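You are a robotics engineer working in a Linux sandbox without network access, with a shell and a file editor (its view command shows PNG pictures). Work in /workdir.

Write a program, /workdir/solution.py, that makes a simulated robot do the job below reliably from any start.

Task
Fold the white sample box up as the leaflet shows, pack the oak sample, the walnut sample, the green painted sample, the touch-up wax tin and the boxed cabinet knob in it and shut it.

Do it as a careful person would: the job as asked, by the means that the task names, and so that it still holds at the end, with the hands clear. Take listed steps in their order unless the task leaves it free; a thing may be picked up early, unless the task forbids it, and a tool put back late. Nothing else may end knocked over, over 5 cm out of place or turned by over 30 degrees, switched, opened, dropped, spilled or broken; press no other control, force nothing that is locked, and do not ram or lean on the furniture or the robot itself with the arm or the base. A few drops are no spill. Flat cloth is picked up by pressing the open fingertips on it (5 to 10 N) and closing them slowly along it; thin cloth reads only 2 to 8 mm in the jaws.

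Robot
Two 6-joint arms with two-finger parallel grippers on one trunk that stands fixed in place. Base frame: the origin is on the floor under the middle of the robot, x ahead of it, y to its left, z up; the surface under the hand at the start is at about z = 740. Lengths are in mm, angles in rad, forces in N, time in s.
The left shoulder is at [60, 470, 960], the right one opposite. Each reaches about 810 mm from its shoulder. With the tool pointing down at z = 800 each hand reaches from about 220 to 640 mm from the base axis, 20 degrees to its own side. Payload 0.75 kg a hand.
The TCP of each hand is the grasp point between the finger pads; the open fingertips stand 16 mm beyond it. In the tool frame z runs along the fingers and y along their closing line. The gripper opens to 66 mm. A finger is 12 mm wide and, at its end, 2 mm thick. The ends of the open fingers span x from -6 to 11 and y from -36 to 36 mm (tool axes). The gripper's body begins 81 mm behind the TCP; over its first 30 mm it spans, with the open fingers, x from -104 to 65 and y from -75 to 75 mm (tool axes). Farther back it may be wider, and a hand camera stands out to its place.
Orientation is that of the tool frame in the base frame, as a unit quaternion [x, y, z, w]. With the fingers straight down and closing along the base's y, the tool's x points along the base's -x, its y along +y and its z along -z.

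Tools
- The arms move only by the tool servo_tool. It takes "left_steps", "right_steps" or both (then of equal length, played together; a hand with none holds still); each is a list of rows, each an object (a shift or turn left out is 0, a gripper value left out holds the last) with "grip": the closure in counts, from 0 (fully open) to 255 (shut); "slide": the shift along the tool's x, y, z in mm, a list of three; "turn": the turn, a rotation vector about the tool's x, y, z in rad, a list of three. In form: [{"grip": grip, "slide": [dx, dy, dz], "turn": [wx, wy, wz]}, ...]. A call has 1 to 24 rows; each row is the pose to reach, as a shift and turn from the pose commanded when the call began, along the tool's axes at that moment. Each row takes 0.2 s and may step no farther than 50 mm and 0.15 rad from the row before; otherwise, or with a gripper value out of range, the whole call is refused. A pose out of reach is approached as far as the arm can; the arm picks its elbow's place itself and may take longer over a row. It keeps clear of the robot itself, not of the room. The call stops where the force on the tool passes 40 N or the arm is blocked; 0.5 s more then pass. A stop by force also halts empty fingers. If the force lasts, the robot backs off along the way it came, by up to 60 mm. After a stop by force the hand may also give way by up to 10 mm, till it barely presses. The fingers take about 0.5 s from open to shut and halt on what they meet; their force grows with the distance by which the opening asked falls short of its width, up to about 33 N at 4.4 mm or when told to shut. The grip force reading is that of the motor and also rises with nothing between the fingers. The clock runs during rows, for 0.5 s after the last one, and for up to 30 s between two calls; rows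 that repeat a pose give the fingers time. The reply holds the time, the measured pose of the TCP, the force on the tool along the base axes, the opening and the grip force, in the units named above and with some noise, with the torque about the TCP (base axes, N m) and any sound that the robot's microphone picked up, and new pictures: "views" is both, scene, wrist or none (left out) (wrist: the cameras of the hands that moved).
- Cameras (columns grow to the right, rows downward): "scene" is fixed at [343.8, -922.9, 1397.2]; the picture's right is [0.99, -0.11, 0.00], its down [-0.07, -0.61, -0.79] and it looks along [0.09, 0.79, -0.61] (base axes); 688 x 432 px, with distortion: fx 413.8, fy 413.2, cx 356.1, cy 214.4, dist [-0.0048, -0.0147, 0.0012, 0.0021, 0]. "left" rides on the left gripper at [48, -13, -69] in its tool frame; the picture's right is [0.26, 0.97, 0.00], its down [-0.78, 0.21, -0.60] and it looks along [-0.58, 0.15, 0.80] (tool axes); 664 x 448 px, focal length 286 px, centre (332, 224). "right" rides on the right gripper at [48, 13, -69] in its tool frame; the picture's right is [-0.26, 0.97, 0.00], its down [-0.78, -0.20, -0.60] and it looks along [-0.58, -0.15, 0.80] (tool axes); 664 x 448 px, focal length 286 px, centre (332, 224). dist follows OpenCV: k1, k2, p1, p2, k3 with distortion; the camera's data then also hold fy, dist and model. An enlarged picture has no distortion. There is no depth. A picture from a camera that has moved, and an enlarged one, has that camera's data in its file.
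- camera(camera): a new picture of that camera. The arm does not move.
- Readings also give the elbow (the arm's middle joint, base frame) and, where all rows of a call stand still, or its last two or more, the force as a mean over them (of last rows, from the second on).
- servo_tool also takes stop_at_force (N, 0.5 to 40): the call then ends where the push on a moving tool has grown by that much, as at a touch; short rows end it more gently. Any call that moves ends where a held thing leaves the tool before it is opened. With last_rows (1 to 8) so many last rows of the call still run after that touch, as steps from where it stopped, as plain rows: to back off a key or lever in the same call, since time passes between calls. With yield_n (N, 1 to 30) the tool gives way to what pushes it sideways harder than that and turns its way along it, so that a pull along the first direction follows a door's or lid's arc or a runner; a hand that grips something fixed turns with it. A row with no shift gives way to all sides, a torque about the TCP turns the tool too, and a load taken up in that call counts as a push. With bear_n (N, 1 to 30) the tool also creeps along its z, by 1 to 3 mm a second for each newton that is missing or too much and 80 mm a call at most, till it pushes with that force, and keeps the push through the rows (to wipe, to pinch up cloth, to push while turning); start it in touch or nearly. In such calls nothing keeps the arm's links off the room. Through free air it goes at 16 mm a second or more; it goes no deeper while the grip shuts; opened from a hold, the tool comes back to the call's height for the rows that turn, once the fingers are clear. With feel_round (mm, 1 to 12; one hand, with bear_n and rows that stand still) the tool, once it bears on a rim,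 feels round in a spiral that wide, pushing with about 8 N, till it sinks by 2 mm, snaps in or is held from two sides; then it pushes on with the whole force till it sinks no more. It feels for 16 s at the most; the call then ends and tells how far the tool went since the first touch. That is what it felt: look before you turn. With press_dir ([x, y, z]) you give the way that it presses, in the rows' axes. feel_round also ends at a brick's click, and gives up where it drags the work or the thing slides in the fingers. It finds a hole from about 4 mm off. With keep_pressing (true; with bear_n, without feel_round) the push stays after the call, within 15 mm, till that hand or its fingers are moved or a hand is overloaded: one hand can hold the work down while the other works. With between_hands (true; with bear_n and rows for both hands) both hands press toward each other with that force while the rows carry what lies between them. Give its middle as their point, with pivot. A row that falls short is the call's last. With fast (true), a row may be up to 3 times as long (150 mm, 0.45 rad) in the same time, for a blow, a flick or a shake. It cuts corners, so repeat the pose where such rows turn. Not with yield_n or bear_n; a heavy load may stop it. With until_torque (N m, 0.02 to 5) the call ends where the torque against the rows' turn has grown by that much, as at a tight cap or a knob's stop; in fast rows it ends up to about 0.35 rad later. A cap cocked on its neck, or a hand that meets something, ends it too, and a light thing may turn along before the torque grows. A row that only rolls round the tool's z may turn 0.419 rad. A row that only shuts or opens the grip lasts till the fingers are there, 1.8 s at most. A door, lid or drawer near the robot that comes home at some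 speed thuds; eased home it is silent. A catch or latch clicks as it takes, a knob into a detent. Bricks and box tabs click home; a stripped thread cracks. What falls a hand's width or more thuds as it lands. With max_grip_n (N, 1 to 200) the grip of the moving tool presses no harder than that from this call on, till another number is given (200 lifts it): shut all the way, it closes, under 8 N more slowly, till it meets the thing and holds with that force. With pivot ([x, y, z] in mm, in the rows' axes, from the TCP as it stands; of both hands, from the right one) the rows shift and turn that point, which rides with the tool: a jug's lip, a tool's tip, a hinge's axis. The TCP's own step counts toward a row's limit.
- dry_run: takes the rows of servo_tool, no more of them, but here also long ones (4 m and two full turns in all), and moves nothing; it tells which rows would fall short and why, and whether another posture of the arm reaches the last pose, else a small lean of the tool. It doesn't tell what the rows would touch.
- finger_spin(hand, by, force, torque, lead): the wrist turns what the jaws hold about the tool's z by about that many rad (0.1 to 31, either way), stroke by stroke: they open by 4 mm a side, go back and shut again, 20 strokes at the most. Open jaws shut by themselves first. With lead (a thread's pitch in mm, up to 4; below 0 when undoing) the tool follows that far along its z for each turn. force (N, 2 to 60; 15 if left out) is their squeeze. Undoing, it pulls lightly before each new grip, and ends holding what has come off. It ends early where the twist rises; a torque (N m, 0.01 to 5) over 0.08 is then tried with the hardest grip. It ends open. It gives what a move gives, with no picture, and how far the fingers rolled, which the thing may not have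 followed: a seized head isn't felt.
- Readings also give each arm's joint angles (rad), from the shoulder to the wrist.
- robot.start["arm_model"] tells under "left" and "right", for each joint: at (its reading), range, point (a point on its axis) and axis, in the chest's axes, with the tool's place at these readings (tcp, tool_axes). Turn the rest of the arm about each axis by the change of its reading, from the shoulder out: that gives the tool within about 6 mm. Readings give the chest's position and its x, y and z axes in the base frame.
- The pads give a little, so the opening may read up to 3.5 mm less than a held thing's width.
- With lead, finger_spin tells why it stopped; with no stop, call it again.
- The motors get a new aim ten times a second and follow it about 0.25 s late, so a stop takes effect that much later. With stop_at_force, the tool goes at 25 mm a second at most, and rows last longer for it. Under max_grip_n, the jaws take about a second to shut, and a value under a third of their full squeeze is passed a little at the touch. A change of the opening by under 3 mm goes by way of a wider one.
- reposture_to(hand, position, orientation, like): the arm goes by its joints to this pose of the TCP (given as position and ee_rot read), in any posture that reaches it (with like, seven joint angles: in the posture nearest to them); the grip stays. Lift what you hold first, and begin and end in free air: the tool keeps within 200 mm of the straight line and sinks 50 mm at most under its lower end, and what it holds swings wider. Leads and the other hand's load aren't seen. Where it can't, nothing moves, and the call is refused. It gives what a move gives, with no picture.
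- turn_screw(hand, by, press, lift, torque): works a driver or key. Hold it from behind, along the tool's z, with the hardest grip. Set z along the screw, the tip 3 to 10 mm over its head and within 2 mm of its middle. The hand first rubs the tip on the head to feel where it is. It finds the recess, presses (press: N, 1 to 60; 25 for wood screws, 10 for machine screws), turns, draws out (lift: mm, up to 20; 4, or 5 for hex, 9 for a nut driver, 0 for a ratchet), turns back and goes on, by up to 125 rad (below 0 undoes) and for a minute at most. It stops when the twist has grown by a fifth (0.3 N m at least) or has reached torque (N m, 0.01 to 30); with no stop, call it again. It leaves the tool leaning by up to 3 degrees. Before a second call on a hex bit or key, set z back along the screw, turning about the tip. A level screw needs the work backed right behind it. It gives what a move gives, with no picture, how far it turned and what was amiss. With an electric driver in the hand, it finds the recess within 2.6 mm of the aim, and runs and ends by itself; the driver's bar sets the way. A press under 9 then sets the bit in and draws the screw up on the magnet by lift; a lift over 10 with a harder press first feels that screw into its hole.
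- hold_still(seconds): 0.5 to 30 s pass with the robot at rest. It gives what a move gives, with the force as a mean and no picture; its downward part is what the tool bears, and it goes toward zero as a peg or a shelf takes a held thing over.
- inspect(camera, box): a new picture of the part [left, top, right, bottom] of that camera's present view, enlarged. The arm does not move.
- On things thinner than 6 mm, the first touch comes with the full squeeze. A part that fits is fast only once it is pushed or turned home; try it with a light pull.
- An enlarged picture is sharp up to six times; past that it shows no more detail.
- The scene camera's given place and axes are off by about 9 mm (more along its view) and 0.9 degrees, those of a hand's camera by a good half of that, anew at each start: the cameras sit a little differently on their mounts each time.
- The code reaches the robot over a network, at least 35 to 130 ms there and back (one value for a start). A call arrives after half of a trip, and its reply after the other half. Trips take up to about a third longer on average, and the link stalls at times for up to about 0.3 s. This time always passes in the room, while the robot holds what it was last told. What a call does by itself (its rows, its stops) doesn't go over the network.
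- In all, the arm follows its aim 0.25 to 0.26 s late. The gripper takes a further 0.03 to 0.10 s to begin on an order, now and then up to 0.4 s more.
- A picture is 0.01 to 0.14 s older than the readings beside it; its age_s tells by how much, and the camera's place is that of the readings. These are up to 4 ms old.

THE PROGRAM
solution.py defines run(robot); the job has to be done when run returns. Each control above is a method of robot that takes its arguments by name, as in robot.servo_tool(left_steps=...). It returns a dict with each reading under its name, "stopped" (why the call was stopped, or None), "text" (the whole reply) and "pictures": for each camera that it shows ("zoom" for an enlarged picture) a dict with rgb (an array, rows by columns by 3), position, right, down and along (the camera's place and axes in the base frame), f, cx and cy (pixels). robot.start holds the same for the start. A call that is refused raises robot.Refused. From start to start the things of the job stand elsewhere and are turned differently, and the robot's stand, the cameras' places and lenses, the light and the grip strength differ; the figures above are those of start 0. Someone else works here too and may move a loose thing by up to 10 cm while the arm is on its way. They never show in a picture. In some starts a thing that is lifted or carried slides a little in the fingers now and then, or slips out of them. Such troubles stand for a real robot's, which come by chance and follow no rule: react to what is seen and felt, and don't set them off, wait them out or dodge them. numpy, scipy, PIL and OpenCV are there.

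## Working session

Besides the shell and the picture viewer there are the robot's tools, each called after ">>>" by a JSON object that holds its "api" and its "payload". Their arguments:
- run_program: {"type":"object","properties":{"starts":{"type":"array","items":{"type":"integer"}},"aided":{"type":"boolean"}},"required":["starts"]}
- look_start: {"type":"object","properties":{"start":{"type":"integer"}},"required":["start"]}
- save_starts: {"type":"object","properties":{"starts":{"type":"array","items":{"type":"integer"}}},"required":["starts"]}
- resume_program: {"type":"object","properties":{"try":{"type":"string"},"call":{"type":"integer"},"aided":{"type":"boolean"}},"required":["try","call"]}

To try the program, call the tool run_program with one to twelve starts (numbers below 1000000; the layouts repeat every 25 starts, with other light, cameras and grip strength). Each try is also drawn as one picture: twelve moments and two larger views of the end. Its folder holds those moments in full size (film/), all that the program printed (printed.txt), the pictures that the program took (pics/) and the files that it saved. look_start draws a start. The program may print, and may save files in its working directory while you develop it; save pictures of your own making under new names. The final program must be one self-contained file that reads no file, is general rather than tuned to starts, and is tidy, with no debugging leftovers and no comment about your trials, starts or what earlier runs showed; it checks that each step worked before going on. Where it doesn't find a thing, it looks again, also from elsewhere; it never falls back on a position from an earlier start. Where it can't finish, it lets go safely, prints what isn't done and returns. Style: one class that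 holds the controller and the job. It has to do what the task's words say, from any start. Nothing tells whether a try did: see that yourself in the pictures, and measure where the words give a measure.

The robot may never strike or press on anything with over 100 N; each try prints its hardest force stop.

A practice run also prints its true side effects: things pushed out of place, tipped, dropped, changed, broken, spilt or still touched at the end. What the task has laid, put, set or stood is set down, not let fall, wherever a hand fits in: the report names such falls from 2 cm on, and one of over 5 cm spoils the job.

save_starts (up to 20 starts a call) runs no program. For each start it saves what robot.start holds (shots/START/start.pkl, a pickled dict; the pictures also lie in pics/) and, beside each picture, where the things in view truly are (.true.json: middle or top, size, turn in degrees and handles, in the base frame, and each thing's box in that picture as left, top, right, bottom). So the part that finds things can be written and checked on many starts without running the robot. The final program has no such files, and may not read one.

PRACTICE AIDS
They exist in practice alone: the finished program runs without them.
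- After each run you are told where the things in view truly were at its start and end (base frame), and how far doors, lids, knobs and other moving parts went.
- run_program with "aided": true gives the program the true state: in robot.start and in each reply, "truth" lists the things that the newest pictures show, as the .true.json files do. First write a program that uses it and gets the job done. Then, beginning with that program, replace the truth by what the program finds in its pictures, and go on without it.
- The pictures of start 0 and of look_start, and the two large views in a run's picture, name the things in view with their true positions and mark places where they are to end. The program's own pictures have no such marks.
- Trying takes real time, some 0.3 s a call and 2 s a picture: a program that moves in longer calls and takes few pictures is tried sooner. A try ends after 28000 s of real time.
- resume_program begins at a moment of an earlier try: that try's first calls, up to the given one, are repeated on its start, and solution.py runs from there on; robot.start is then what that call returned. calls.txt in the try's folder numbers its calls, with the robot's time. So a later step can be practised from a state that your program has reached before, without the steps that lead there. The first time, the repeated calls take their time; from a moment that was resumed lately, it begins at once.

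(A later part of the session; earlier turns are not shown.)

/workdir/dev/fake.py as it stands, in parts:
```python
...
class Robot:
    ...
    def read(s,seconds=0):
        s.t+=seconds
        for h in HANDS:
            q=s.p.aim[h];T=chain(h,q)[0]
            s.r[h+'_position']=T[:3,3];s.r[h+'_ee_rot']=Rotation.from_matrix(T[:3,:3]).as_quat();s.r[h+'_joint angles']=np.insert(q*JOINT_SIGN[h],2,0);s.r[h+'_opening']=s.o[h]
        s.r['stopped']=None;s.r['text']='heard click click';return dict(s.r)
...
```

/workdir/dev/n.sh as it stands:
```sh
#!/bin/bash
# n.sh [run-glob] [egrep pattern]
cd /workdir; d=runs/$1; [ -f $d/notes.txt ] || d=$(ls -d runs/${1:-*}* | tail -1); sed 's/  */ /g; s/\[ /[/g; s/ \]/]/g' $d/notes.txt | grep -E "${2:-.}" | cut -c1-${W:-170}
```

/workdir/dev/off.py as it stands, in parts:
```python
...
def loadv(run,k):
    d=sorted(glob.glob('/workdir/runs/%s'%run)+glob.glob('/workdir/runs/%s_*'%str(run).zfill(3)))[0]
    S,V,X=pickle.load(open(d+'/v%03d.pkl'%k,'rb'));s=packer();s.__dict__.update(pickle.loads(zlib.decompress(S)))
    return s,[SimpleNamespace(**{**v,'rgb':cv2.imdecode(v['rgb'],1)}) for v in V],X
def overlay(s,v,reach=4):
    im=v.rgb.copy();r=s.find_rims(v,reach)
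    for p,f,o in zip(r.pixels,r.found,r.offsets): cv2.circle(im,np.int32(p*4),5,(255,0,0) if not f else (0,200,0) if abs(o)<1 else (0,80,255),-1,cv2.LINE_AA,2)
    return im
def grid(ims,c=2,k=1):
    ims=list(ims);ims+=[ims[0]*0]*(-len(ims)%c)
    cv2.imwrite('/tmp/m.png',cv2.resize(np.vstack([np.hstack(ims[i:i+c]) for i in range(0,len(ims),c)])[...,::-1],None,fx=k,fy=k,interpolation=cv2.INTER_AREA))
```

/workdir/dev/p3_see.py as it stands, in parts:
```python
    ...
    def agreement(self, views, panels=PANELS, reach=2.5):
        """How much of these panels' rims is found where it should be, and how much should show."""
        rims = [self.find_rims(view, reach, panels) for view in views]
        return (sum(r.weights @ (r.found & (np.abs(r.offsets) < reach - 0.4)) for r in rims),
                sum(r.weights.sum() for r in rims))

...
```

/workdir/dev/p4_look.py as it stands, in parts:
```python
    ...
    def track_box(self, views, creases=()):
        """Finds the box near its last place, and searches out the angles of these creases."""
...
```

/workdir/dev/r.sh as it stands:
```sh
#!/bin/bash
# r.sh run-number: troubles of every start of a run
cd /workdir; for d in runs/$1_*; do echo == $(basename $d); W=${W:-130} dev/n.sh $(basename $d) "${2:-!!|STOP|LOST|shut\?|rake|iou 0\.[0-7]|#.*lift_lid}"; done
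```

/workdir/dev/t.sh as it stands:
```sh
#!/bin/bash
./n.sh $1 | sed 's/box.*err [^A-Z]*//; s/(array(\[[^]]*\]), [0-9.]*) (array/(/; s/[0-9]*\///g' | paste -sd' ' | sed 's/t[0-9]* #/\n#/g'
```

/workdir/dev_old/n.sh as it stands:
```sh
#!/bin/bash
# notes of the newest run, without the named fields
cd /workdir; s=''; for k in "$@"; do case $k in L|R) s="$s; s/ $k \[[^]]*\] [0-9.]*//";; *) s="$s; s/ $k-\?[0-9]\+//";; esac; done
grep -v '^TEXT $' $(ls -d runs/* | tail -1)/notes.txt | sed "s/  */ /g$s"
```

>>> {"api": "run_program", "payload": {"starts": [20,22,17,25,29,31,35,30], "aided": true}}

```text
start 20: the program ran to its end; ended at 1007 s after 509 calls; force stops 0; side effects: none; picture: runs/090_start20/film.png
truly, at the start (base frame, mm): white sample box middle [390.0, 54.0, 741.0], turned 36.0 degrees; oak sample middle [335.0, -238.0, 749.0], turned -93.0 degrees; white sample box inside top [389.0, 55.0, 743.0], turned 36.0 degrees; walnut sample middle [516.0, -293.0, 749.0], turned -53.0 degrees; green painted sample middle [656.0, -285.0, 749.0], turned 135.0 degrees; touch-up wax tin middle [418.0, 521.0, 750.0], turned 81.0 degrees; boxed cabinet knob middle [513.0, 312.0, 752.0], turned 8.0 degrees; white sample box back wall middle [320.0, 150.0, 741.0], turned to -0.0 degrees (shut 90.0, open 0.0); white sample box right back ear middle [434.0, 230.0, 741.0], turned to 0.0 degrees (shut 90.0, open 0.0); white sample box right side middle [503.0, 135.0, 741.0], turned to 0.0 degrees (shut 90.0, open 0.0); white sample box lid middle [253.0, 243.0, 741.0], turned to -0.0 degrees (shut 90.0, open 0.0); white sample box right lid wing middle [356.0, 321.0, 741.0], turned to 0.0 degrees (shut 90.0, open 0.0); white sample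 box left back ear middle [208.0, 68.0, 741.0], turned to 0.0 degrees (shut 90.0, open 0.0); white sample box left side middle [277.0, -28.0, 741.0], turned to 0.0 degrees (shut 90.0, open 0.0); white sample box left front ear middle [346.0, -123.0, 741.0], turned to -0.0 degrees (shut 90.0, open 0.0); white sample box left lid wing middle [147.0, 170.0, 741.0], turned to 0.0 degrees (shut 90.0, open 0.0)
truly, at the end (base frame, mm): white sample box middle [389.0, -40.0, 741.0], turned -1.0 degrees; white sample box wall top middle [388.0, -129.0, 797.0], turned to 82.8 degrees (shut 90.0, open 0.0); white sample box front wall middle [388.0, -132.0, 769.0], turned to 89.5 degrees (shut 90.0, open 0.0); white sample box inner wall middle [388.0, -125.0, 770.0], turned to 96.4 degrees (shut 90.0, open 0.0); white sample box lid flap middle [388.0, -121.0, 770.0], turned to 86.6 degrees (shut 90.0, open 0.0); white sample box left back ear middle [307.0, 49.0, 769.0], turned to 89.7 degrees (shut 90.0, open 0.0); white sample box lid middle [389.0, -33.0, 795.0], turned to 93.2 degrees (shut 90.0, open 0.0); white sample box back wall middle [390.0, 52.0, 769.0], turned to 87.8 degrees (shut 90.0, open 0.0); white sample box left lid wing middle [284.0, -35.0, 773.0], turned to 95.1 degrees (shut 90.0, open 0.0); white sample box left side middle [277.0, -39.0, 769.0], turned to 89.4 degrees (shut 90.0, open 0.0); white sample box right side middle [500.0, -42.0, 769.0], turned to 89.4 degrees (shut 90.0, open 0.0)
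truly, parts that move: white sample box back wall turns from 90 (shut) to 0 (open) degrees: -0 at the start, -0.1 to 87.8 on the way, 87.8 at the end; white sample box right back ear turns from 90 (shut) to 0 (open) degrees: 0 at the start, -62.4 to 160.9 on the way, 89.4 at the end; white sample box right side turns from 90 (shut) to 0 (open) degrees: 0 at the start, 0 to 156.5 on the way, 89.4 at the end; white sample box lid turns from 90 (shut) to 0 (open) degrees: -0 at the start, -1.1 to 93.2 on the way, 93.2 at the end; white sample box right lid wing turns from 90 (shut) to 0 (open) degrees: 0 at the start, 0 to 172 on the way, 100.8 at the end; white sample box left back ear turns from 90 (shut) to 0 (open) degrees: 0 at the start, -43.2 to 164.5 on the way, 89.7 at the end; white sample box left side turns from 90 (shut) to 0 (open) degrees: 0 at the start, 0 to 150.8 on the way, 89.4 at the end; white sample box left front ear turns from 90 (shut) to 0 (open) degrees: -0 at the start, -43.3 to 164 on the way, 89.6 at the end
The box is folded up, packed and shut.

start 22: the program ran to its end; ended at 966 s after 489 calls; force stops 0; side effects: none; picture: runs/090_start22/film.png
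truly, at the start (base frame, mm): white sample box middle [438.0, -150.0, 741.0], turned 13.0 degrees; oak sample middle [546.0, -420.0, 749.0], turned 97.0 degrees; white sample box inside top [437.0, -148.0, 743.0], turned 13.0 degrees; walnut sample middle [386.0, -491.0, 749.0], turned -17.0 degrees; green painted sample middle [739.0, -219.0, 749.0], turned -169.0 degrees; touch-up wax tin middle [359.0, 355.0, 750.0], turned -143.0 degrees; boxed cabinet knob middle [563.0, 314.0, 752.0], turned 11.0 degrees; white sample box lid middle [387.0, 78.0, 741.0], turned to 0.0 degrees (shut 90.0, open 0.0); white sample box left lid wing middle [261.0, 53.0, 741.0], turned to 0.0 degrees (shut 90.0, open 0.0); white sample box lid flap middle [363.0, 185.0, 741.0], turned to 0.0 degrees (shut 90.0, open 0.0); white sample box back wall middle [412.0, -33.0, 741.0], turned to -0.0 degrees (shut 90.0, open 0.0); white sample box left front ear middle [327.0, -295.0, 741.0], turned to -0.0 degrees (shut 90.0, open 0.0); white sample box left back ear middle [276.0, -65.0, 741.0], turned to 0.0 degrees (shut 90.0, open 0.0); white sample box right lid wing middle [512.0, 109.0, 741.0], turned to 0.0 degrees (shut 90.0, open 0.0); white sample box left side middle [302.0, -180.0, 741.0], turned to 0.0 degrees (shut 90.0, open 0.0); white sample box front wall middle [463.0, -266.0, 741.0], turned to -0.0 degrees (shut 90.0, open 0.0)
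truly, at the end (base frame, mm): white sample box middle [383.0, -38.0, 741.0], turned 0.0 degrees; white sample box wall top middle [383.0, -126.0, 797.0], turned to 81.5 degrees (shut 90.0, open 0.0); white sample box front wall middle [383.0, -130.0, 769.0], turned to 89.6 degrees (shut 90.0, open 0.0); white sample box inner wall middle [383.0, -122.0, 770.0], turned to 97.7 degrees (shut 90.0, open 0.0); white sample box lid flap middle [383.0, -118.0, 768.0], turned to 86.0 degrees (shut 90.0, open 0.0); white sample box left back ear middle [301.0, 51.0, 769.0], turned to 89.5 degrees (shut 90.0, open 0.0); white sample box back wall middle [383.0, 55.0, 769.0], turned to 87.8 degrees (shut 90.0, open 0.0); white sample box lid middle [383.0, -31.0, 794.0], turned to 93.8 degrees (shut 90.0, open 0.0); white sample box left side middle [271.0, -38.0, 769.0], turned to 90.0 degrees (shut 90.0, open 0.0); white sample box left lid wing middle [278.0, -33.0, 772.0], turned to 96.9 degrees (shut 90.0, open 0.0); white sample box right lid wing middle [486.0, -34.0, 773.0], turned to 100.3 degrees (shut 90.0, open 0.0); white sample box right side middle [494.0, -38.0, 769.0], turned to 89.6 degrees (shut 90.0, open 0.0)
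truly, parts that move: white sample box lid turns from 90 (shut) to 0 (open) degrees: 0 at the start, -0.9 to 93.8 on the way, 93.8 at the end; white sample box left lid wing turns from 90 (shut) to 0 (open) degrees: 0 at the start, 0 to 166.6 on the way, 96.9 at the end; white sample box lid flap turns from 90 (shut) to 0 (open) degrees: 0 at the start, 0 to 107.5 on the way, 86 at the end; white sample box back wall turns from 90 (shut) to 0 (open) degrees: -0 at the start, -0.1 to 87.8 on the way, 87.8 at the end; white sample box left front ear turns from 90 (shut) to 0 (open) degrees: -0 at the start, -72.2 to 166.5 on the way, 89.6 at the end; white sample box left back ear turns from 90 (shut) to 0 (open) degrees: 0 at the start, -72.2 to 170.5 on the way, 89.5 at the end; white sample box right lid wing turns from 90 (shut) to 0 (open) degrees: 0 at the start, 0 to 172 on the way, 100.3 at the end; white sample box left side turns from 90 (shut) to 0 (open) degrees: 0 at the start, 0 to 159.1 on the way, 90 at the end
The box is folded up, packed and shut.

start 17: the program ran to its end; ended at 909 s after 435 calls; force stops 0; side effects: none; picture: runs/090_start17/film.png
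truly, at the start (base frame, mm): white sample box middle [408.0, -51.0, 741.0], turned -19.0 degrees; oak sample middle [525.0, -420.0, 749.0], turned -124.0 degrees; white sample box inside top [409.0, -49.0, 743.0], turned -19.0 degrees; walnut sample middle [501.0, -296.0, 749.0], turned 166.0 degrees; green painted sample middle [601.0, -270.0, 749.0], turned -52.0 degrees; touch-up wax tin middle [472.0, 409.0, 750.0], turned -44.0 degrees; boxed cabinet knob middle [633.0, 386.0, 752.0], turned 159.0 degrees; white sample box left back ear middle [314.0, 105.0, 741.0], turned to 0.0 degrees (shut 90.0, open 0.0); white sample box left side middle [277.0, -7.0, 741.0], turned to 0.0 degrees (shut 90.0, open 0.0); white sample box back wall middle [446.0, 62.0, 741.0], turned to -0.0 degrees (shut 90.0, open 0.0); white sample box left lid wing middle [362.0, 214.0, 741.0], turned to 0.0 degrees (shut 90.0, open 0.0); white sample box front wall middle [370.0, -164.0, 741.0], turned to -0.0 degrees (shut 90.0, open 0.0); white sample box wall top middle [361.0, -193.0, 741.0], turned to -0.0 degrees (shut 90.0, open 0.0); white sample box inner wall middle [351.0, -222.0, 741.0], turned to -0.0 degrees (shut 90.0, open 0.0); white sample box lid middle [483.0, 170.0, 741.0], turned to 0.0 degrees (shut 90.0, open 0.0); white sample box left front ear middle [239.0, -118.0, 741.0], turned to -0.0 degrees (shut 90.0, open 0.0)
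truly, at the end (base frame, mm): white sample box middle [382.0, -31.0, 741.0], turned 1.0 degrees; white sample box wall top middle [383.0, -119.0, 797.0], turned to 83.1 degrees (shut 90.0, open 0.0); white sample box front wall middle [383.0, -123.0, 769.0], turned to 89.5 degrees (shut 90.0, open 0.0); white sample box inner wall middle [383.0, -116.0, 770.0], turned to 96.1 degrees (shut 90.0, open 0.0); white sample box lid flap middle [383.0, -111.0, 768.0], turned to 86.0 degrees (shut 90.0, open 0.0); white sample box left back ear middle [299.0, 57.0, 769.0], turned to 89.5 degrees (shut 90.0, open 0.0); white sample box back wall middle [381.0, 62.0, 769.0], turned to 87.8 degrees (shut 90.0, open 0.0); white sample box lid middle [382.0, -24.0, 794.0], turned to 93.8 degrees (shut 90.0, open 0.0); white sample box left side middle [271.0, -32.0, 769.0], turned to 89.8 degrees (shut 90.0, open 0.0); white sample box left lid wing middle [278.0, -28.0, 772.0], turned to 96.1 degrees (shut 90.0, open 0.0)
truly, parts that move: white sample box left back ear turns from 90 (shut) to 0 (open) degrees: 0 at the start, -71.1 to 165.7 on the way, 89.5 at the end; white sample box left side turns from 90 (shut) to 0 (open) degrees: 0 at the start, 0 to 158.8 on the way, 89.8 at the end; white sample box back wall turns from 90 (shut) to 0 (open) degrees: -0 at the start, -0.1 to 87.8 on the way, 87.8 at the end; white sample box left lid wing turns from 90 (shut) to 0 (open) degrees: 0 at the start, 0 to 164.5 on the way, 96.1 at the end; white sample box front wall turns from 90 (shut) to 0 (open) degrees: -0 at the start, -0.2 to 90.5 on the way, 89.5 at the end; white sample box wall top turns from 90 (shut) to 0 (open) degrees: -0 at the start, -0.3 to 98 on the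 way, 83.1 at the end; white sample box inner wall turns from 90 (shut) to 0 (open) degrees: -0 at the start, -0 to 111 on the way, 96.1 at the end; white sample box lid turns from 90 (shut) to 0 (open) degrees: 0 at the start, -0.9 to 93.8 on the way, 93.8 at the end
The box is folded up, packed and shut.

start 25: the program ran to its end; ended at 861 s after 411 calls; force stops 0; side effects: none; picture: runs/090_start25/film.png
truly, at the start (base frame, mm): white sample box middle [401.0, -156.0, 741.0], turned -12.0 degrees; oak sample middle [684.0, -341.0, 749.0], turned -151.0 degrees; white sample box inside top [401.0, -154.0, 743.0], turned -12.0 degrees; walnut sample middle [493.0, -543.0, 749.0], turned 98.0 degrees; green painted sample middle [526.0, -393.0, 749.0], turned 59.0 degrees; touch-up wax tin middle [610.0, 271.0, 750.0], turned 142.0 degrees; boxed cabinet knob middle [528.0, 390.0, 752.0], turned -104.0 degrees; white sample box front wall middle [376.0, -272.0, 741.0], turned to -0.0 degrees (shut 90.0, open 0.0); white sample box wall top middle [369.0, -303.0, 741.0], turned to -0.0 degrees (shut 90.0, open 0.0); white sample box inner wall middle [363.0, -332.0, 741.0], turned to -0.0 degrees (shut 90.0, open 0.0); white sample box right front ear middle [512.0, -300.0, 741.0], turned to -0.0 degrees (shut 90.0, open 0.0); white sample box left front ear middle [240.0, -241.0, 741.0], turned to -0.0 degrees (shut 90.0, open 0.0); white sample box right side middle [537.0, -185.0, 741.0], turned to 0.0 degrees (shut 90.0, open 0.0); white sample box left side middle [265.0, -126.0, 741.0], turned to 0.0 degrees (shut 90.0, open 0.0); white sample box back wall middle [426.0, -39.0, 741.0], turned to -0.0 degrees (shut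 90.0, open 0.0); white sample box right back ear middle [561.0, -70.0, 741.0], turned to 0.0 degrees (shut 90.0, open 0.0)
truly, at the end (base frame, mm): white sample box middle [385.0, -34.0, 741.0], turned 0.0 degrees; white sample box wall top middle [385.0, -123.0, 797.0], turned to 82.1 degrees (shut 90.0, open 0.0); white sample box front wall middle [385.0, -126.0, 769.0], turned to 89.5 degrees (shut 90.0, open 0.0); white sample box inner wall middle [385.0, -119.0, 770.0], turned to 97.1 degrees (shut 90.0, open 0.0); white sample box lid flap middle [385.0, -115.0, 768.0], turned to 85.9 degrees (shut 90.0, open 0.0); white sample box left back ear middle [303.0, 54.0, 769.0], turned to 89.5 degrees (shut 90.0, open 0.0); white sample box back wall middle [385.0, 58.0, 769.0], turned to 87.9 degrees (shut 90.0, open 0.0); white sample box lid middle [385.0, -27.0, 794.0], turned to 93.9 degrees (shut 90.0, open 0.0); white sample box left side middle [274.0, -35.0, 769.0], turned to 90.2 degrees (shut 90.0, open 0.0); white sample box left lid wing middle [281.0, -30.0, 772.0], turned to 96.8 degrees (shut 90.0, open 0.0); white sample box right lid wing middle [488.0, -30.0, 772.0], turned to 100.1 degrees (shut 90.0, open 0.0); white sample box right side middle [497.0, -34.0, 769.0], turned to 89.5 degrees (shut 90.0, open 0.0)
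truly, parts that move: white sample box front wall turns from 90 (shut) to 0 (open) degrees: -0 at the start, -0.2 to 90.5 on the way, 89.5 at the end; white sample box wall top turns from 90 (shut) to 0 (open) degrees: -0 at the start, -0.2 to 98.1 on the way, 82.1 at the end; white sample box inner wall turns from 90 (shut) to 0 (open) degrees: -0 at the start, -0 to 110.9 on the way, 97.1 at the end; white sample box right front ear turns from 90 (shut) to 0 (open) degrees: -0 at the start, -35.5 to 159.2 on the way, 89.6 at the end; white sample box left front ear turns from 90 (shut) to 0 (open) degrees: -0 at the start, -68.4 to 166.6 on the way, 89.6 at the end; white sample box right side turns from 90 (shut) to 0 (open) degrees: 0 at the start, 0 to 148.9 on the way, 89.5 at the end; white sample box left side turns from 90 (shut) to 0 (open) degrees: 0 at the start, 0 to 158 on the way, 90.2 at the end; white sample box back wall turns from 90 (shut) to 0 (open) degrees: -0 at the start, -0.1 to 87.9 on the way, 87.9 at the end
The box is folded up, packed and shut.

start 29: the program ran to its end; ended at 606 s after 282 calls; force stops 0; side effects: none; picture: runs/090_start29/film.png
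truly, at the start (base frame, mm): white sample box middle [438.0, 62.0, 741.0], turned -25.0 degrees; oak sample middle [494.0, -247.0, 749.0], turned -165.0 degrees; white sample box inside top [439.0, 64.0, 743.0], turned -25.0 degrees; walnut sample middle [664.0, -222.0, 749.0], turned 164.0 degrees; green painted sample middle [664.0, -306.0, 749.0], turned 155.0 degrees; touch-up wax tin middle [366.0, 465.0, 750.0], turned 21.0 degrees; boxed cabinet knob middle [630.0, 502.0, 752.0], turned -67.0 degrees; white sample box left back ear middle [361.0, 227.0, 741.0], turned to 0.0 degrees (shut 90.0, open 0.0); white sample box left side middle [312.0, 121.0, 741.0], turned to 0.0 degrees (shut 90.0, open 0.0); white sample box left lid wing middle [421.0, 331.0, 741.0], turned to 0.0 degrees (shut 90.0, open 0.0); white sample box back wall middle [488.0, 171.0, 741.0], turned to -0.0 degrees (shut 90.0, open 0.0); white sample box lid middle [536.0, 274.0, 741.0], turned to 0.0 degrees (shut 90.0, open 0.0); white sample box left front ear middle [262.0, 14.0, 741.0], turned to -0.0 degrees (shut 90.0, open 0.0); white sample box front wall middle [388.0, -46.0, 741.0], turned to -0.0 degrees (shut 90.0, open 0.0); white sample box lid flap middle [582.0, 373.0, 741.0], turned to 0.0 degrees (shut 90.0, open 0.0); white sample box right back ear middle [614.0, 111.0, 741.0], turned to 0.0 degrees (shut 90.0, open 0.0)
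truly, at the end (base frame, mm): white sample box middle [444.0, -95.0, 742.0], turned -3.0 degrees; oak sample middle [471.0, -407.0, 749.0], turned -180.0 degrees; white sample box inside top [444.0, -93.0, 743.0], turned -3.0 degrees; walnut sample middle [664.0, -222.0, 749.0], turned 164.0 degrees; green painted sample middle [664.0, -306.0, 749.0], turned 155.0 degrees; touch-up wax tin middle [366.0, 465.0, 750.0], turned 21.0 degrees; boxed cabinet knob middle [630.0, 502.0, 752.0], turned -67.0 degrees; white sample box wall top middle [440.0, -183.0, 797.0], turned to 80.6 degrees (shut 90.0, open 0.0); white sample box left lid wing middle [353.0, 146.0, 763.0], turned to 103.6 degrees (shut 90.0, open 0.0); white sample box front wall middle [440.0, -187.0, 769.0], turned to 89.6 degrees (shut 90.0, open 0.0); white sample box inner wall middle [441.0, -180.0, 771.0], turned to 98.5 degrees (shut 90.0, open 0.0); white sample box left side middle [333.0, -90.0, 769.0], turned to 90.2 degrees (shut 90.0, open 0.0); white sample box lid flap middle [460.0, 248.0, 742.0], turned to 0.3 degrees (shut 90.0, open 0.0); white sample box lid middle [455.0, 138.0, 741.0], turned to 0.0 degrees (shut 90.0, open 0.0); white sample box left back ear middle [366.0, -6.0, 769.0], turned to 95.1 degrees (shut 90.0, open 0.0); white sample box back wall middle [450.0, 24.0, 742.0], turned to -0.0 degrees (shut 90.0, open 0.0)
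truly, parts that move: white sample box left back ear turns from 90 (shut) to 0 (open) degrees: 0 at the start, -74.3 to 166.9 on the way, 95.1 at the end; white sample box left side turns from 90 (shut) to 0 (open) degrees: 0 at the start, 0 to 159.8 on the way, 90.2 at the end; white sample box left lid wing turns from 90 (shut) to 0 (open) degrees: 0 at the start, 0 to 172 on the way, 103.6 at the end; white sample box back wall turns from 90 (shut) to 0 (open) degrees: -0 at the start, -0.1 to 1.3 on the way, -0 at the end; white sample box lid turns from 90 (shut) to 0 (open) degrees: 0 at the start, -0.3 to 0.1 on the way, 0 at the end; white sample box left front ear turns from 90 (shut) to 0 (open) degrees: -0 at the start, -74.3 to 167.1 on the way, 89.6 at the end; white sample box front wall turns from 90 (shut) to 0 (open) degrees: -0 at the start, -0.3 to 90.5 on the way, 89.6 at the end; white sample box lid flap turns from 90 (shut) to 0 (open) degrees: 0 at the start, 0 to 0.3 on the way, 0.3 at the end

start 31: the program ran to its end; ended at 867 s after 431 calls; force stops 0; side effects: none; picture: runs/090_start31/film.png
truly, at the start (base frame, mm): white sample box middle [349.0, -25.0, 741.0], turned 5.0 degrees; oak sample middle [557.0, -333.0, 749.0], turned 174.0 degrees; white sample box inside top [349.0, -23.0, 743.0], turned 5.0 degrees; walnut sample middle [365.0, -435.0, 749.0], turned -66.0 degrees; green painted sample middle [448.0, -309.0, 749.0], turned 4.0 degrees; touch-up wax tin middle [400.0, 491.0, 750.0], turned 14.0 degrees; boxed cabinet knob middle [678.0, 232.0, 752.0], turned -8.0 degrees; white sample box inner wall middle [365.0, -205.0, 741.0], turned to -0.0 degrees (shut 90.0, open 0.0); white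 sample box wall top middle [362.0, -175.0, 741.0], turned to -0.0 degrees (shut 90.0, open 0.0); white sample box front wall middle [360.0, -144.0, 741.0], turned to -0.0 degrees (shut 90.0, open 0.0); white sample box right front ear middle [498.0, -130.0, 741.0], turned to -0.0 degrees (shut 90.0, open 0.0); white sample box back wall middle [339.0, 94.0, 741.0], turned to -0.0 degrees (shut 90.0, open 0.0); white sample box left back ear middle [201.0, 80.0, 741.0], turned to 0.0 degrees (shut 90.0, open 0.0); white sample box left lid wing middle [201.0, 200.0, 741.0], turned to 0.0 degrees (shut 90.0, open 0.0); white sample box lid middle [329.0, 207.0, 741.0], turned to 0.0 degrees (shut 90.0, open 0.0); white sample box left side middle [211.0, -37.0, 741.0], turned to 0.0 degrees (shut 90.0, open 0.0)
truly, at the end (base frame, mm): white sample box middle [386.0, -34.0, 741.0], turned 0.0 degrees; white sample box wall top middle [386.0, -123.0, 797.0], turned to 82.5 degrees (shut 90.0, open 0.0); white sample box front wall middle [386.0, -126.0, 769.0], turned to 89.5 degrees (shut 90.0, open 0.0); white sample box inner wall middle [386.0, -119.0, 770.0], turned to 96.7 degrees (shut 90.0, open 0.0); white sample box left back ear middle [304.0, 55.0, 769.0], turned to 89.5 degrees (shut 90.0, open 0.0); white sample box back wall middle [387.0, 58.0, 769.0], turned to 87.9 degrees (shut 90.0, open 0.0); white sample box lid middle [386.0, -27.0, 794.0], turned to 93.9 degrees (shut 90.0, open 0.0); white sample box left side middle [275.0, -34.0, 769.0], turned to 89.5 degrees (shut 90.0, open 0.0); white sample box left lid wing middle [281.0, -29.0, 772.0], turned to 95.7 degrees (shut 90.0, open 0.0); white sample box right side middle [498.0, -35.0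, 769.0], turned to 89.5 degrees (shut 90.0, open 0.0)
truly, parts that move: white sample box inner wall turns from 90 (shut) to 0 (open) degrees: -0 at the start, -0 to 109.8 on the way, 96.7 at the end; white sample box wall top turns from 90 (shut) to 0 (open) degrees: -0 at the start, -0.2 to 98.2 on the way, 82.5 at the end; white sample box front wall turns from 90 (shut) to 0 (open) degrees: -0 at the start, -0.2 to 90.5 on the way, 89.5 at the end; white sample box right front ear turns from 90 (shut) to 0 (open) degrees: -0 at the start, -28.5 to 159.6 on the way, 89.6 at the end; white sample box back wall turns from 90 (shut) to 0 (open) degrees: -0 at the start, -0.1 to 87.9 on the way, 87.9 at the end; white sample box left back ear turns from 90 (shut) to 0 (open) degrees: 0 at the start, -68.3 to 168.6 on the way, 89.5 at the end; white sample box left lid wing turns from 90 (shut) to 0 (open) degrees: 0 at the start, 0 to 164.4 on the way, 95.7 at the end; white sample box lid turns from 90 (shut) to 0 (open) degrees: 0 at the start, -1.2 to 93.9 on the way, 93.9 at the end
The box is folded up, packed and shut.

start 35: the program ran to its end; ended at 529 s after 265 calls; force stops 1, the hardest at 40 N; side effects: none; picture: runs/090_start35/film.png
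truly, at the start (base frame, mm): white sample box middle [444.0, -9.0, 741.0], turned 5.0 degrees; oak sample middle [312.0, -323.0, 749.0], turned 54.0 degrees; white sample box inside top [444.0, -7.0, 743.0], turned 5.0 degrees; walnut sample middle [694.0, -153.0, 749.0], turned 145.0 degrees; green painted sample middle [490.0, -295.0, 749.0], turned 178.0 degrees; touch-up wax tin middle [386.0, 504.0, 750.0], turned -71.0 degrees; boxed cabinet knob middle [565.0, 423.0, 752.0], turned 4.0 degrees; white sample box left front ear middle [315.0, -138.0, 741.0], turned to -0.0 degrees (shut 90.0, open 0.0); white sample box left side middle [305.0, -21.0, 741.0], turned to 0.0 degrees (shut 90.0, open 0.0); white sample box front wall middle [454.0, -128.0, 741.0], turned to -0.0 degrees (shut 90.0, open 0.0); white sample box left back ear middle [295.0, 96.0, 741.0], turned to 0.0 degrees (shut 90.0, open 0.0); white sample box left lid wing middle [296.0, 216.0, 741.0], turned to 0.0 degrees (shut 90.0, open 0.0); white sample box wall top middle [457.0, -158.0, 741.0], turned to -0.0 degrees (shut 90.0, open 0.0); white sample box inner wall middle [459.0, -189.0, 741.0], turned to -0.0 degrees (shut 90.0, open 0.0); white sample box back wall middle [434.0, 110.0, 741.0], turned to -0.0 degrees (shut 90.0, open 0.0); white sample box lid middle [424.0, 224.0, 741.0], turned to 0.0 degrees (shut 90.0, open 0.0)
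truly, at the end (base frame, mm): white sample box middle [446.0, 2.0, 741.0], turned -2.0 degrees; oak sample middle [336.0, -418.0, 749.0], turned 45.0 degrees; white sample box inside top [446.0, 3.0, 743.0], turned -2.0 degrees; walnut sample middle [694.0, -153.0, 749.0], turned 145.0 degrees; green painted sample middle [477.0, -405.0, 749.0], turned 180.0 degrees; touch-up wax tin middle [386.0, 504.0, 750.0], turned -71.0 degrees; boxed cabinet knob middle [565.0, 423.0, 752.0], turned 4.0 degrees; white sample box left lid wing middle [326.0, 242.0, 752.0], turned to 0.2 degrees (shut 90.0, open 0.0); white sample box lid flap middle [458.0, 344.0, 758.0], turned to 0.4 degrees (shut 90.0, open 0.0); white sample box lid middle [454.0, 234.0, 751.0], turned to -1.5 degrees (shut 90.0, open 0.0); white sample box wall top middle [442.0, -124.0, 788.0], turned to 36.0 degrees (shut 90.0, open 0.0); white sample box inner wall middle [443.0, -101.0, 806.0], turned to 60.8 degrees (shut 90.0, open 0.0); white sample box left back ear middle [367.0, 90.0, 769.0], turned to 95.8 degrees (shut 90.0, open 0.0); white sample box left front ear middle [361.0, -79.0, 769.0], turned to 98.9 degrees (shut 90.0, open 0.0); white sample box front wall middle [442.0, -107.0, 763.0], turned to 52.1 degrees (shut 90.0, open 0.0); white sample box back wall middle [450.0, 121.0, 744.0], turned to 4.9 degrees (shut 90.0, open 0.0)
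truly, parts that move: white sample box left front ear turns from 90 (shut) to 0 (open) degrees: -0 at the start, -69.6 to 167.5 on the way, 98.9 at the end; white sample box left side turns from 90 (shut) to 0 (open) degrees: 0 at the start, 0 to 158.3 on the way, 90.4 at the end; white sample box front wall turns from 90 (shut) to 0 (open) degrees: -0 at the start, -0.2 to 90.5 on the way, 52.1 at the end; white sample box left back ear turns from 90 (shut) to 0 (open) degrees: 0 at the start, -69.6 to 169.1 on the way, 95.8 at the end; white sample box left lid wing turns from 90 (shut) to 0 (open) degrees: 0 at the start, 0 to 0.2 on the way, 0.2 at the end; white sample box wall top turns from 90 (shut) to 0 (open) degrees: -0 at the start, -0.1 to 68.3 on the way, 36 at the end; white sample box inner wall turns from 90 (shut) to 0 (open) degrees: -0 at the start, -0 to 115 on the way, 60.8 at the end; white sample box back wall turns from 90 (shut) to 0 (open) degrees: -0 at the start, -0 to 28 on the way, 4.9 at the end
Stopped, as folding the front wall did not work: the box is not in sight. Not done: folding the front wall, folding the near wing, folding the far wing, folding the lid's flap, packing the things, shutting the lid.

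start 30: the program ran to its end; ended at 1012 s after 488 calls; force stops 0; side effects: none; picture: runs/090_start30/film.png
truly, at the start (base frame, mm): white sample box middle [453.0, 41.0, 741.0], turned 163.0 degrees; oak sample middle [627.0, -210.0, 749.0], turned 13.0 degrees; white sample box inside top [453.0, 39.0, 743.0], turned 163.0 degrees; walnut sample middle [501.0, -486.0, 749.0], turned -36.0 degrees; green painted sample middle [593.0, -365.0, 749.0], turned -147.0 degrees; touch-up wax tin middle [450.0, 522.0, 750.0], turned -88.0 degrees; boxed cabinet knob middle [530.0, 310.0, 752.0], turned 160.0 degrees; white sample box lid middle [385.0, -182.0, 741.0], turned to 0.0 degrees (shut 90.0, open 0.0); white sample box lid flap middle [352.0, -287.0, 741.0], turned to 0.0 degrees (shut 90.0, open 0.0); white sample box back wall middle [418.0, -73.0, 741.0], turned to -0.0 degrees (shut 90.0, open 0.0); white sample box right lid wing middle [261.0, -148.0, 741.0], turned to 0.0 degrees (shut 90.0, open 0.0); white sample box left lid wing middle [507.0, -223.0, 741.0], turned to 0.0 degrees (shut 90.0, open 0.0); white sample box right side middle [320.0, 82.0, 741.0], turned to 0.0 degrees (shut 90.0, open 0.0); white sample box right back ear middle [286.0, -31.0, 741.0], turned to 0.0 degrees (shut 90.0, open 0.0); white sample box left back ear middle [552.0, -112.0, 741.0], turned to 0.0 degrees (shut 90.0, open 0.0); white sample box right front ear middle [355.0, 194.0, 741.0], turned to -0.0 degrees (shut 90.0, open 0.0)
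truly, at the end (base frame, mm): white sample box middle [400.0, 12.0, 741.0], turned -180.0 degrees; white sample box wall top middle [399.0, 101.0, 797.0], turned to 82.7 degrees (shut 90.0, open 0.0); white sample box front wall middle [399.0, 104.0, 769.0], turned to 89.5 degrees (shut 90.0, open 0.0); white sample box inner wall middle [399.0, 97.0, 770.0], turned to 96.5 degrees (shut 90.0, open 0.0); white sample box lid flap middle [400.0, 93.0, 770.0], turned to 86.5 degrees (shut 90.0, open 0.0); white sample box right back ear middle [318.0, -77.0, 769.0], turned to 89.5 degrees (shut 90.0, open 0.0); white sample box back wall middle [401.0, -80.0, 769.0], turned to 87.8 degrees (shut 90.0, open 0.0); white sample box lid middle [400.0, 5.0, 795.0], turned to 93.3 degrees (shut 90.0, open 0.0); white sample box right side middle [288.0, 12.0, 769.0], turned to 89.5 degrees (shut 90.0, open 0.0); white sample box right lid wing middle [295.0, 8.0, 773.0], turned to 95.5 degrees (shut 90.0, open 0.0)
truly, parts that move: white sample box lid turns from 90 (shut) to 0 (open) degrees: 0 at the start, -1 to 93.3 on the way, 93.3 at the end; white sample box lid flap turns from 90 (shut) to 0 (open) degrees: 0 at the start, 0 to 109.6 on the way, 86.5 at the end; white sample box back wall turns from 90 (shut) to 0 (open) degrees: -0 at the start, -0.1 to 87.8 on the way, 87.8 at the end; white sample box right lid wing turns from 90 (shut) to 0 (open) degrees: 0 at the start, 0 to 164.2 on the way, 95.5 at the end; white sample box left lid wing turns from 90 (shut) to 0 (open) degrees: 0 at the start, 0 to 172 on the way, 101 at the end; white sample box right side turns from 90 (shut) to 0 (open) degrees: 0 at the start, 0 to 158.1 on the way, 89.5 at the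 end; white sample box right back ear turns from 90 (shut) to 0 (open) degrees: 0 at the start, -68.8 to 167.5 on the way, 89.5 at the end; white sample box left back ear turns from 90 (shut) to 0 (open) degrees: 0 at the start, -69.5 to 165.2 on the way, 89.5 at the end
The box is folded up, packed and shut.
```

```bash
cd /workdir/dev; ./r.sh 090 'heard|curl|!!|STOP|iou 0\.[0-7]|rake' | sed 's/box.*err [^A-Z]*//' | cut -c1-100; W=150 ./n.sh 090_start29 | awk '/far wing/{f=1} f' | head -14;  W=150 ./n.sh 090_start35 | awk '/front wall/{f=1} f' | head -8
```

```text
== 090_start17
t432 #15 curl_front FW50/88 WT30/97 IW20/31
t452 heard : click, click
== 090_start20
t97 STOP a move ended early: stopped in row 1 (right hand): the held thing left the tool; the comman
t97 !! setting the oak sample aside a move ended early: stopped in row 1 (right hand): the held thin
t535 #16 curl_front RFE86/90 FW50/88 WT30/96 IW20/33
t555 heard : click, click
== 090_start22
t464 #15 curl_front FW50/87 WT30/87 IW20/44
t489 heard : click, click
== 090_start25
t405 #15 curl_front LS80/90 LBE90/96 FW50/88 WT30/97 IW20/32
t425 heard : click, click
t757 v71 held oak iou 0.79 59255 jaws 45.0 tilt 0 dz 1 h 88
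== 090_start29
t414 #15 curl_front LS80/90 FW50/88 WT30/97 IW20/32
t434 heard : click, click
t503 !! not done
t528 !! not done
t552 !! not done
t579 !! not done
t606 !! not done
== 090_start30
t464 #15 curl_front LFE85/90 FW50/88 WT30/97 IW20/33
t489 heard : click, click
== 090_start31
t388 #15 curl_front RS86/90 RFE86/90 FW50/88 WT30/97 IW20/31
t407 heard : click, click
t604 STOP a move ended early: stopped in row 4 (right hand): the held thing left the tool; the comma
t604 !! packing the walnut sample a move ended early: stopped in row 4 (right hand): the held thing 
== 090_start35
t370 !! not done
t441 #17 curl_front RFE84/89 FW50/87 WT30/68 IW20/68
t480 !! not done
t502 STOP a move ended early: stopped in row 15 (right hand): the force on the tool passed its limit
t502 !! folding the front wall a move ended early: stopped in row 15 (right hand): the force on the 
t397 > folding the front wall #16
t403 v36 confi box 416 -27 -1.7 err 1.4 1.1 -0.2 ag 33/33
t422 force [18.9 36.8] go pry
t426 v37 pry box 416 -27 -1.7 err 1.4 1.2 -0.0 ag 36/36
t441 #17 curl_front box 416 -27 -1.7 err 1.0 1.6 -0.1 RFE84/89 FW50/87 WT30/68 IW20/68
t475 v38 watch box 425 -37 -2.2 err 1.8 8.0 -2.2 WT30/38 IW20/65 BW0/4 ag 89/158
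t478 v39 watch box 425 -36 -2.1 err 2.1 9.3 -2.1 WT30/38 IW20/65 BW0/4 ag 90/166
t480 v40 watch box 427 -36 -1.7 err 4.3 8.8 -1.7 WT30/38 IW20/65 BW0/4 ag 89/163
```

```bash
cd /workdir/dev; W=150 ./n.sh 090_start29 | awk '/near wing/{f=1} f' | grep -v confi | head -22; W=330 ./n.sh 090_start35 | awk '/t480/{f=1} f' | head -12; ls ../runs/090_start35/*.jpg | tail -5
```

```text
t442 > folding the near wing #16
t442 tow to 450 -95 0
t461 v36 watch box 450 -97 -0.6 err 7.7 2.2 -0.0 ag 130/150
t461 v36 watch waln 676 -222 err [11.7 0.4 -10.4]; gree 678 -306 err [13.8 0. -7.6]
t482 force [35.6 15.1] go pry
t485 v38 pry box 452 -98 -0.4 err 9.5 1.5 0.3 ag 45/54
t496 #17 fold_flap box 452 -98 -0.4 err 10.3 3.3 1.7 LW8/168
t503 v39 watch box 449 -99 -2.2 err 7.5 2.4 -0.1 LW75/98 ag 121/140
t503 !! not done
t503 > folding the near wing #18
t520 #19 fold_flap box 450 -96 -1.7 err 9.0 4.2 0.5 LW75/172
t528 v41 watch box 449 -98 -2.2 err 7.8 1.9 -0.1 LW76/103 ag 122/138
t528 !! not done
t528 > folding the near wing #20
t544 #21 fold_flap box 451 -95 -1.7 err 9.2 4.7 0.5 LW76/172
t552 v43 watch box 450 -96 -2.4 err 7.7 1.8 -0.0 LW75/104 ag 122/137
t552 !! not done
t552 > folding the near wing #22
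t570 #23 fold_flap box 452 -93 -1.8 err 8.8 4.6 0.5 LW75/172
t579 v45 watch box 451 -94 -2.5 err 7.6 2.4 -0.2 LW75/104 ag 119/137
t579 !! not done
t579 > folding the near wing #24
t480 v40 watch box 427 -36 -1.7 err 4.3 8.8 -1.7 WT30/38 IW20/65 BW0/4 ag 89/163
t480 !! not done
t480 > folding the front wall #18
t485 v41 LOST box 427 -36 -1.7 err 4.3 8.8 -1.7 RFE80/89 RBE97/89 WT30/38 IW20/65 BW0/4 ag 0/6
t488 v42 watch box 429 -36 -1.5 err 6.1 8.9 -1.5 LS86/91 WT30/38 IW20/65 BW0/4 ag 86/163
t502 STOP a move ended early: stopped in row 15 (right hand): the force on the tool passed its limit at 40 N (the readings are from after the stop); the commanded pose is now the measured one [(array([50.9, 93.8, 9.]), [-1.5, 3.6, 2.2]), (array([2.9, -83.9, 92.8]), [2.6, 1.4, -1.4])]
t502 !! folding the front wall a move ended early: stopped in row 15 (right hand): the force on the tool passed its limit at 40 N (the readings are from after the stop); the commanded pose is now the measured one
t502 #19 trouble box 429 -36 -1.5 err -16.1 -12.1 -1.5 tilt16 RS90/85 LFE90/104 RFE80/93 RBE97/89 FW50/89 WT30/36 IW20/61 BW0/16
t511 v43 LOST box 429 -36 -1.5 err -17.1 -37.7 0.3 LS86/90 LFE90/99 WT30/36 IW20/61 BW0/5 ag 11/165
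t511 v43 LOST box 468 4 -22.5 err 21.9 2.4 -20.7 LS86/90 LFE90/99 WT30/36 IW20/61 BW0/5 ag 16/162
t511 v43 watch box 429 -36 -1.5 err -17.1 -37.7 0.3 LS86/90 LFE90/99 WT30/36 IW20/61 BW0/5 ag 11/165
t516 v44 LOST box 429 -36 -1.5 err -17.1 -37.7 0.3 LS86/90 LFE90/99 WT30/36 IW20/61 BW0/5 ag 11/164
../runs/090_start35/s016_folding_the_front_wall.jpg
../runs/090_start35/s017_curl_front.jpg
../runs/090_start35/s018_folding_the_front_wall.jpg
../runs/090_start35/s019_trouble.jpg
../runs/090_start35/s020_end.jpg
```

```bash
cd /workdir/dev; cat > /tmp/a.py <<'E'
exec(open('/workdir/dev/off.py').read())
s,V,X=loadv('090_start29',41)
s.track_box(V,X[0])
ims=[overlay(s,v) for v in V]
n=('wing',-1)
for a in range(64,120,4):
    s.angles[n]=a;print(a,[np.round(s.agreement([v],[n],4)).tolist() for v in V],end=';')
s.angles[n]=103
ims+=[overlay(s,v) for v in V]
grid(ims,2,0.9)
E
python3 /tmp/a.py
```

```text
64 [[2.0, 2.0], [1.0, 17.0]];68 [[2.0, 2.0], [1.0, 16.0]];72 [[2.0, 2.0], [6.0, 16.0]];76 [[2.0, 2.0], [14.0, 15.0]];80 [[2.0, 2.0], [4.0, 15.0]];84 [[2.0, 2.0], [1.0, 15.0]];88 [[1.0, 1.0], [0.0, 15.0]];92 [[1.0, 1.0], [1.0, 15.0]];96 [[1.0, 1.0], [1.0, 16.0]];100 [[1.0, 1.0], [11.0, 16.0]];104 [[1.0, 1.0], [11.0, 15.0]];108 [[1.0, 1.0], [15.0, 23.0]];112 [[1.0, 1.0], [5.0, 23.0]];116 [[1.0, 1.0], [5.0, 24.0]];
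```

View /tmp/m.png

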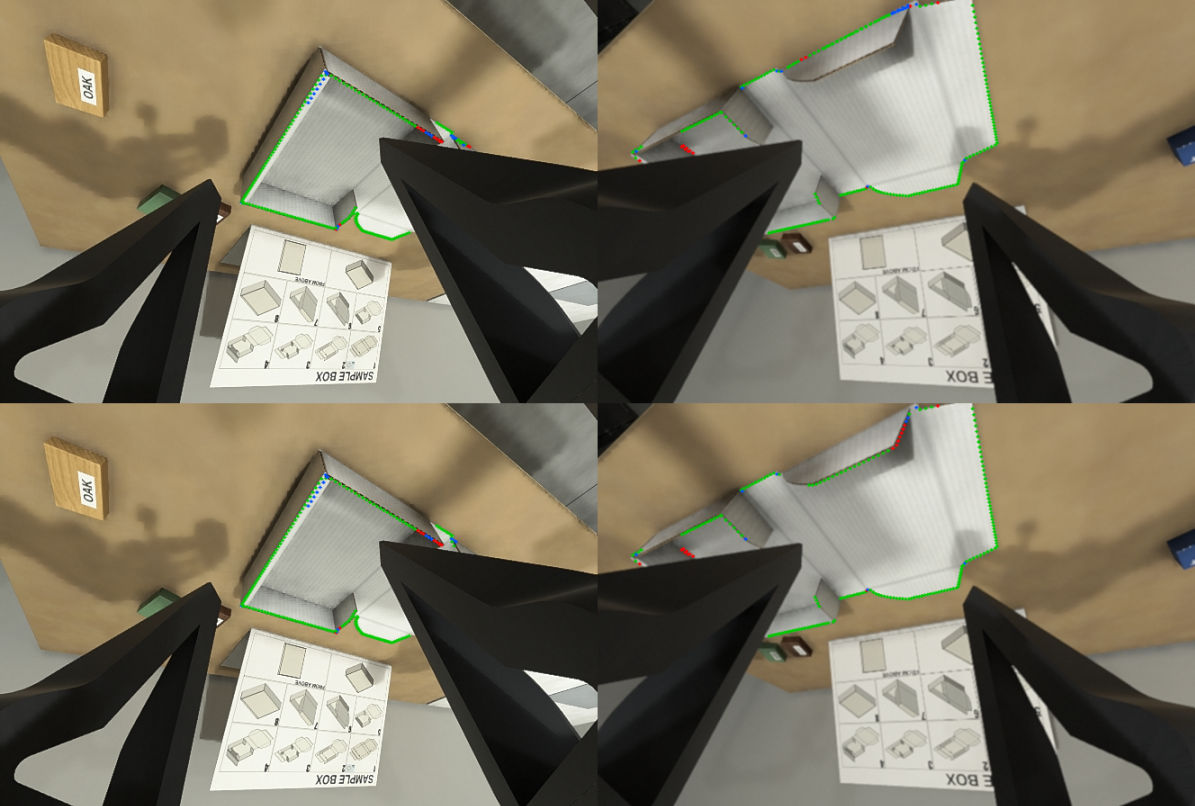

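```bash
cd /workdir; grep -h -B2 '!! not done' runs/08[1-4]_start*/notes.txt runs/090_start35/notes.txt | grep 'watch box' | grep -v 'WT30' | cut -c1-140; cd dev; cat > /tmp/a.py <<'E'
exec(open('/workdir/dev/off.py').read())
s,V,X=loadv('090_start35',38)
s.track_box(V,X[0])
ims=[overlay(s,v) for v in V]
for f in ('s017_curl_front','s018_folding_the_front_wall'):
    ims.append(cv2.resize(cv2.imread('/workdir/runs/090_start35/%s.jpg'%f)[...,::-1],ims[0].shape[1::-1]))
grid(ims,2,0.9)
E
python3 /tmp/a.py; ./n.sh 090_start35 | awk '/far front ear/{f=1} /front wall/{f=0} f' | grep 'watch box'
```

```text
t245   v20 watch box 400 -85 0.1 err 5.4 1.2 0.4 RS83/? RFE-9/? RBE-9/? ag 193/203
t296   v28 watch box 367 -93 -8.7 err -6.8 -3.4 -0.5 RS84/? RFE-12/? RBE-12/? ag 193/196
t370   v33 watch box 415 -25 -1.7 err 1.3 1.7 -0.1 LS79/88 LFE-2/92 LBE92/96 ag 175/190
t342 v31 watch box 415 -25 -1.7 err 1.2 1.3 0.0 RS85/? RFE84/? ag 175/184
t370 v33 watch box 415 -25 -1.7 err 1.3 1.7 -0.1 LS79/88 LFE-2/92 LBE92/96 ag 175/190
t397 v35 watch box 415 -27 -1.7 err 0.8 1.1 -0.1 LS91/92 LFE90/91 ag 167/178
```

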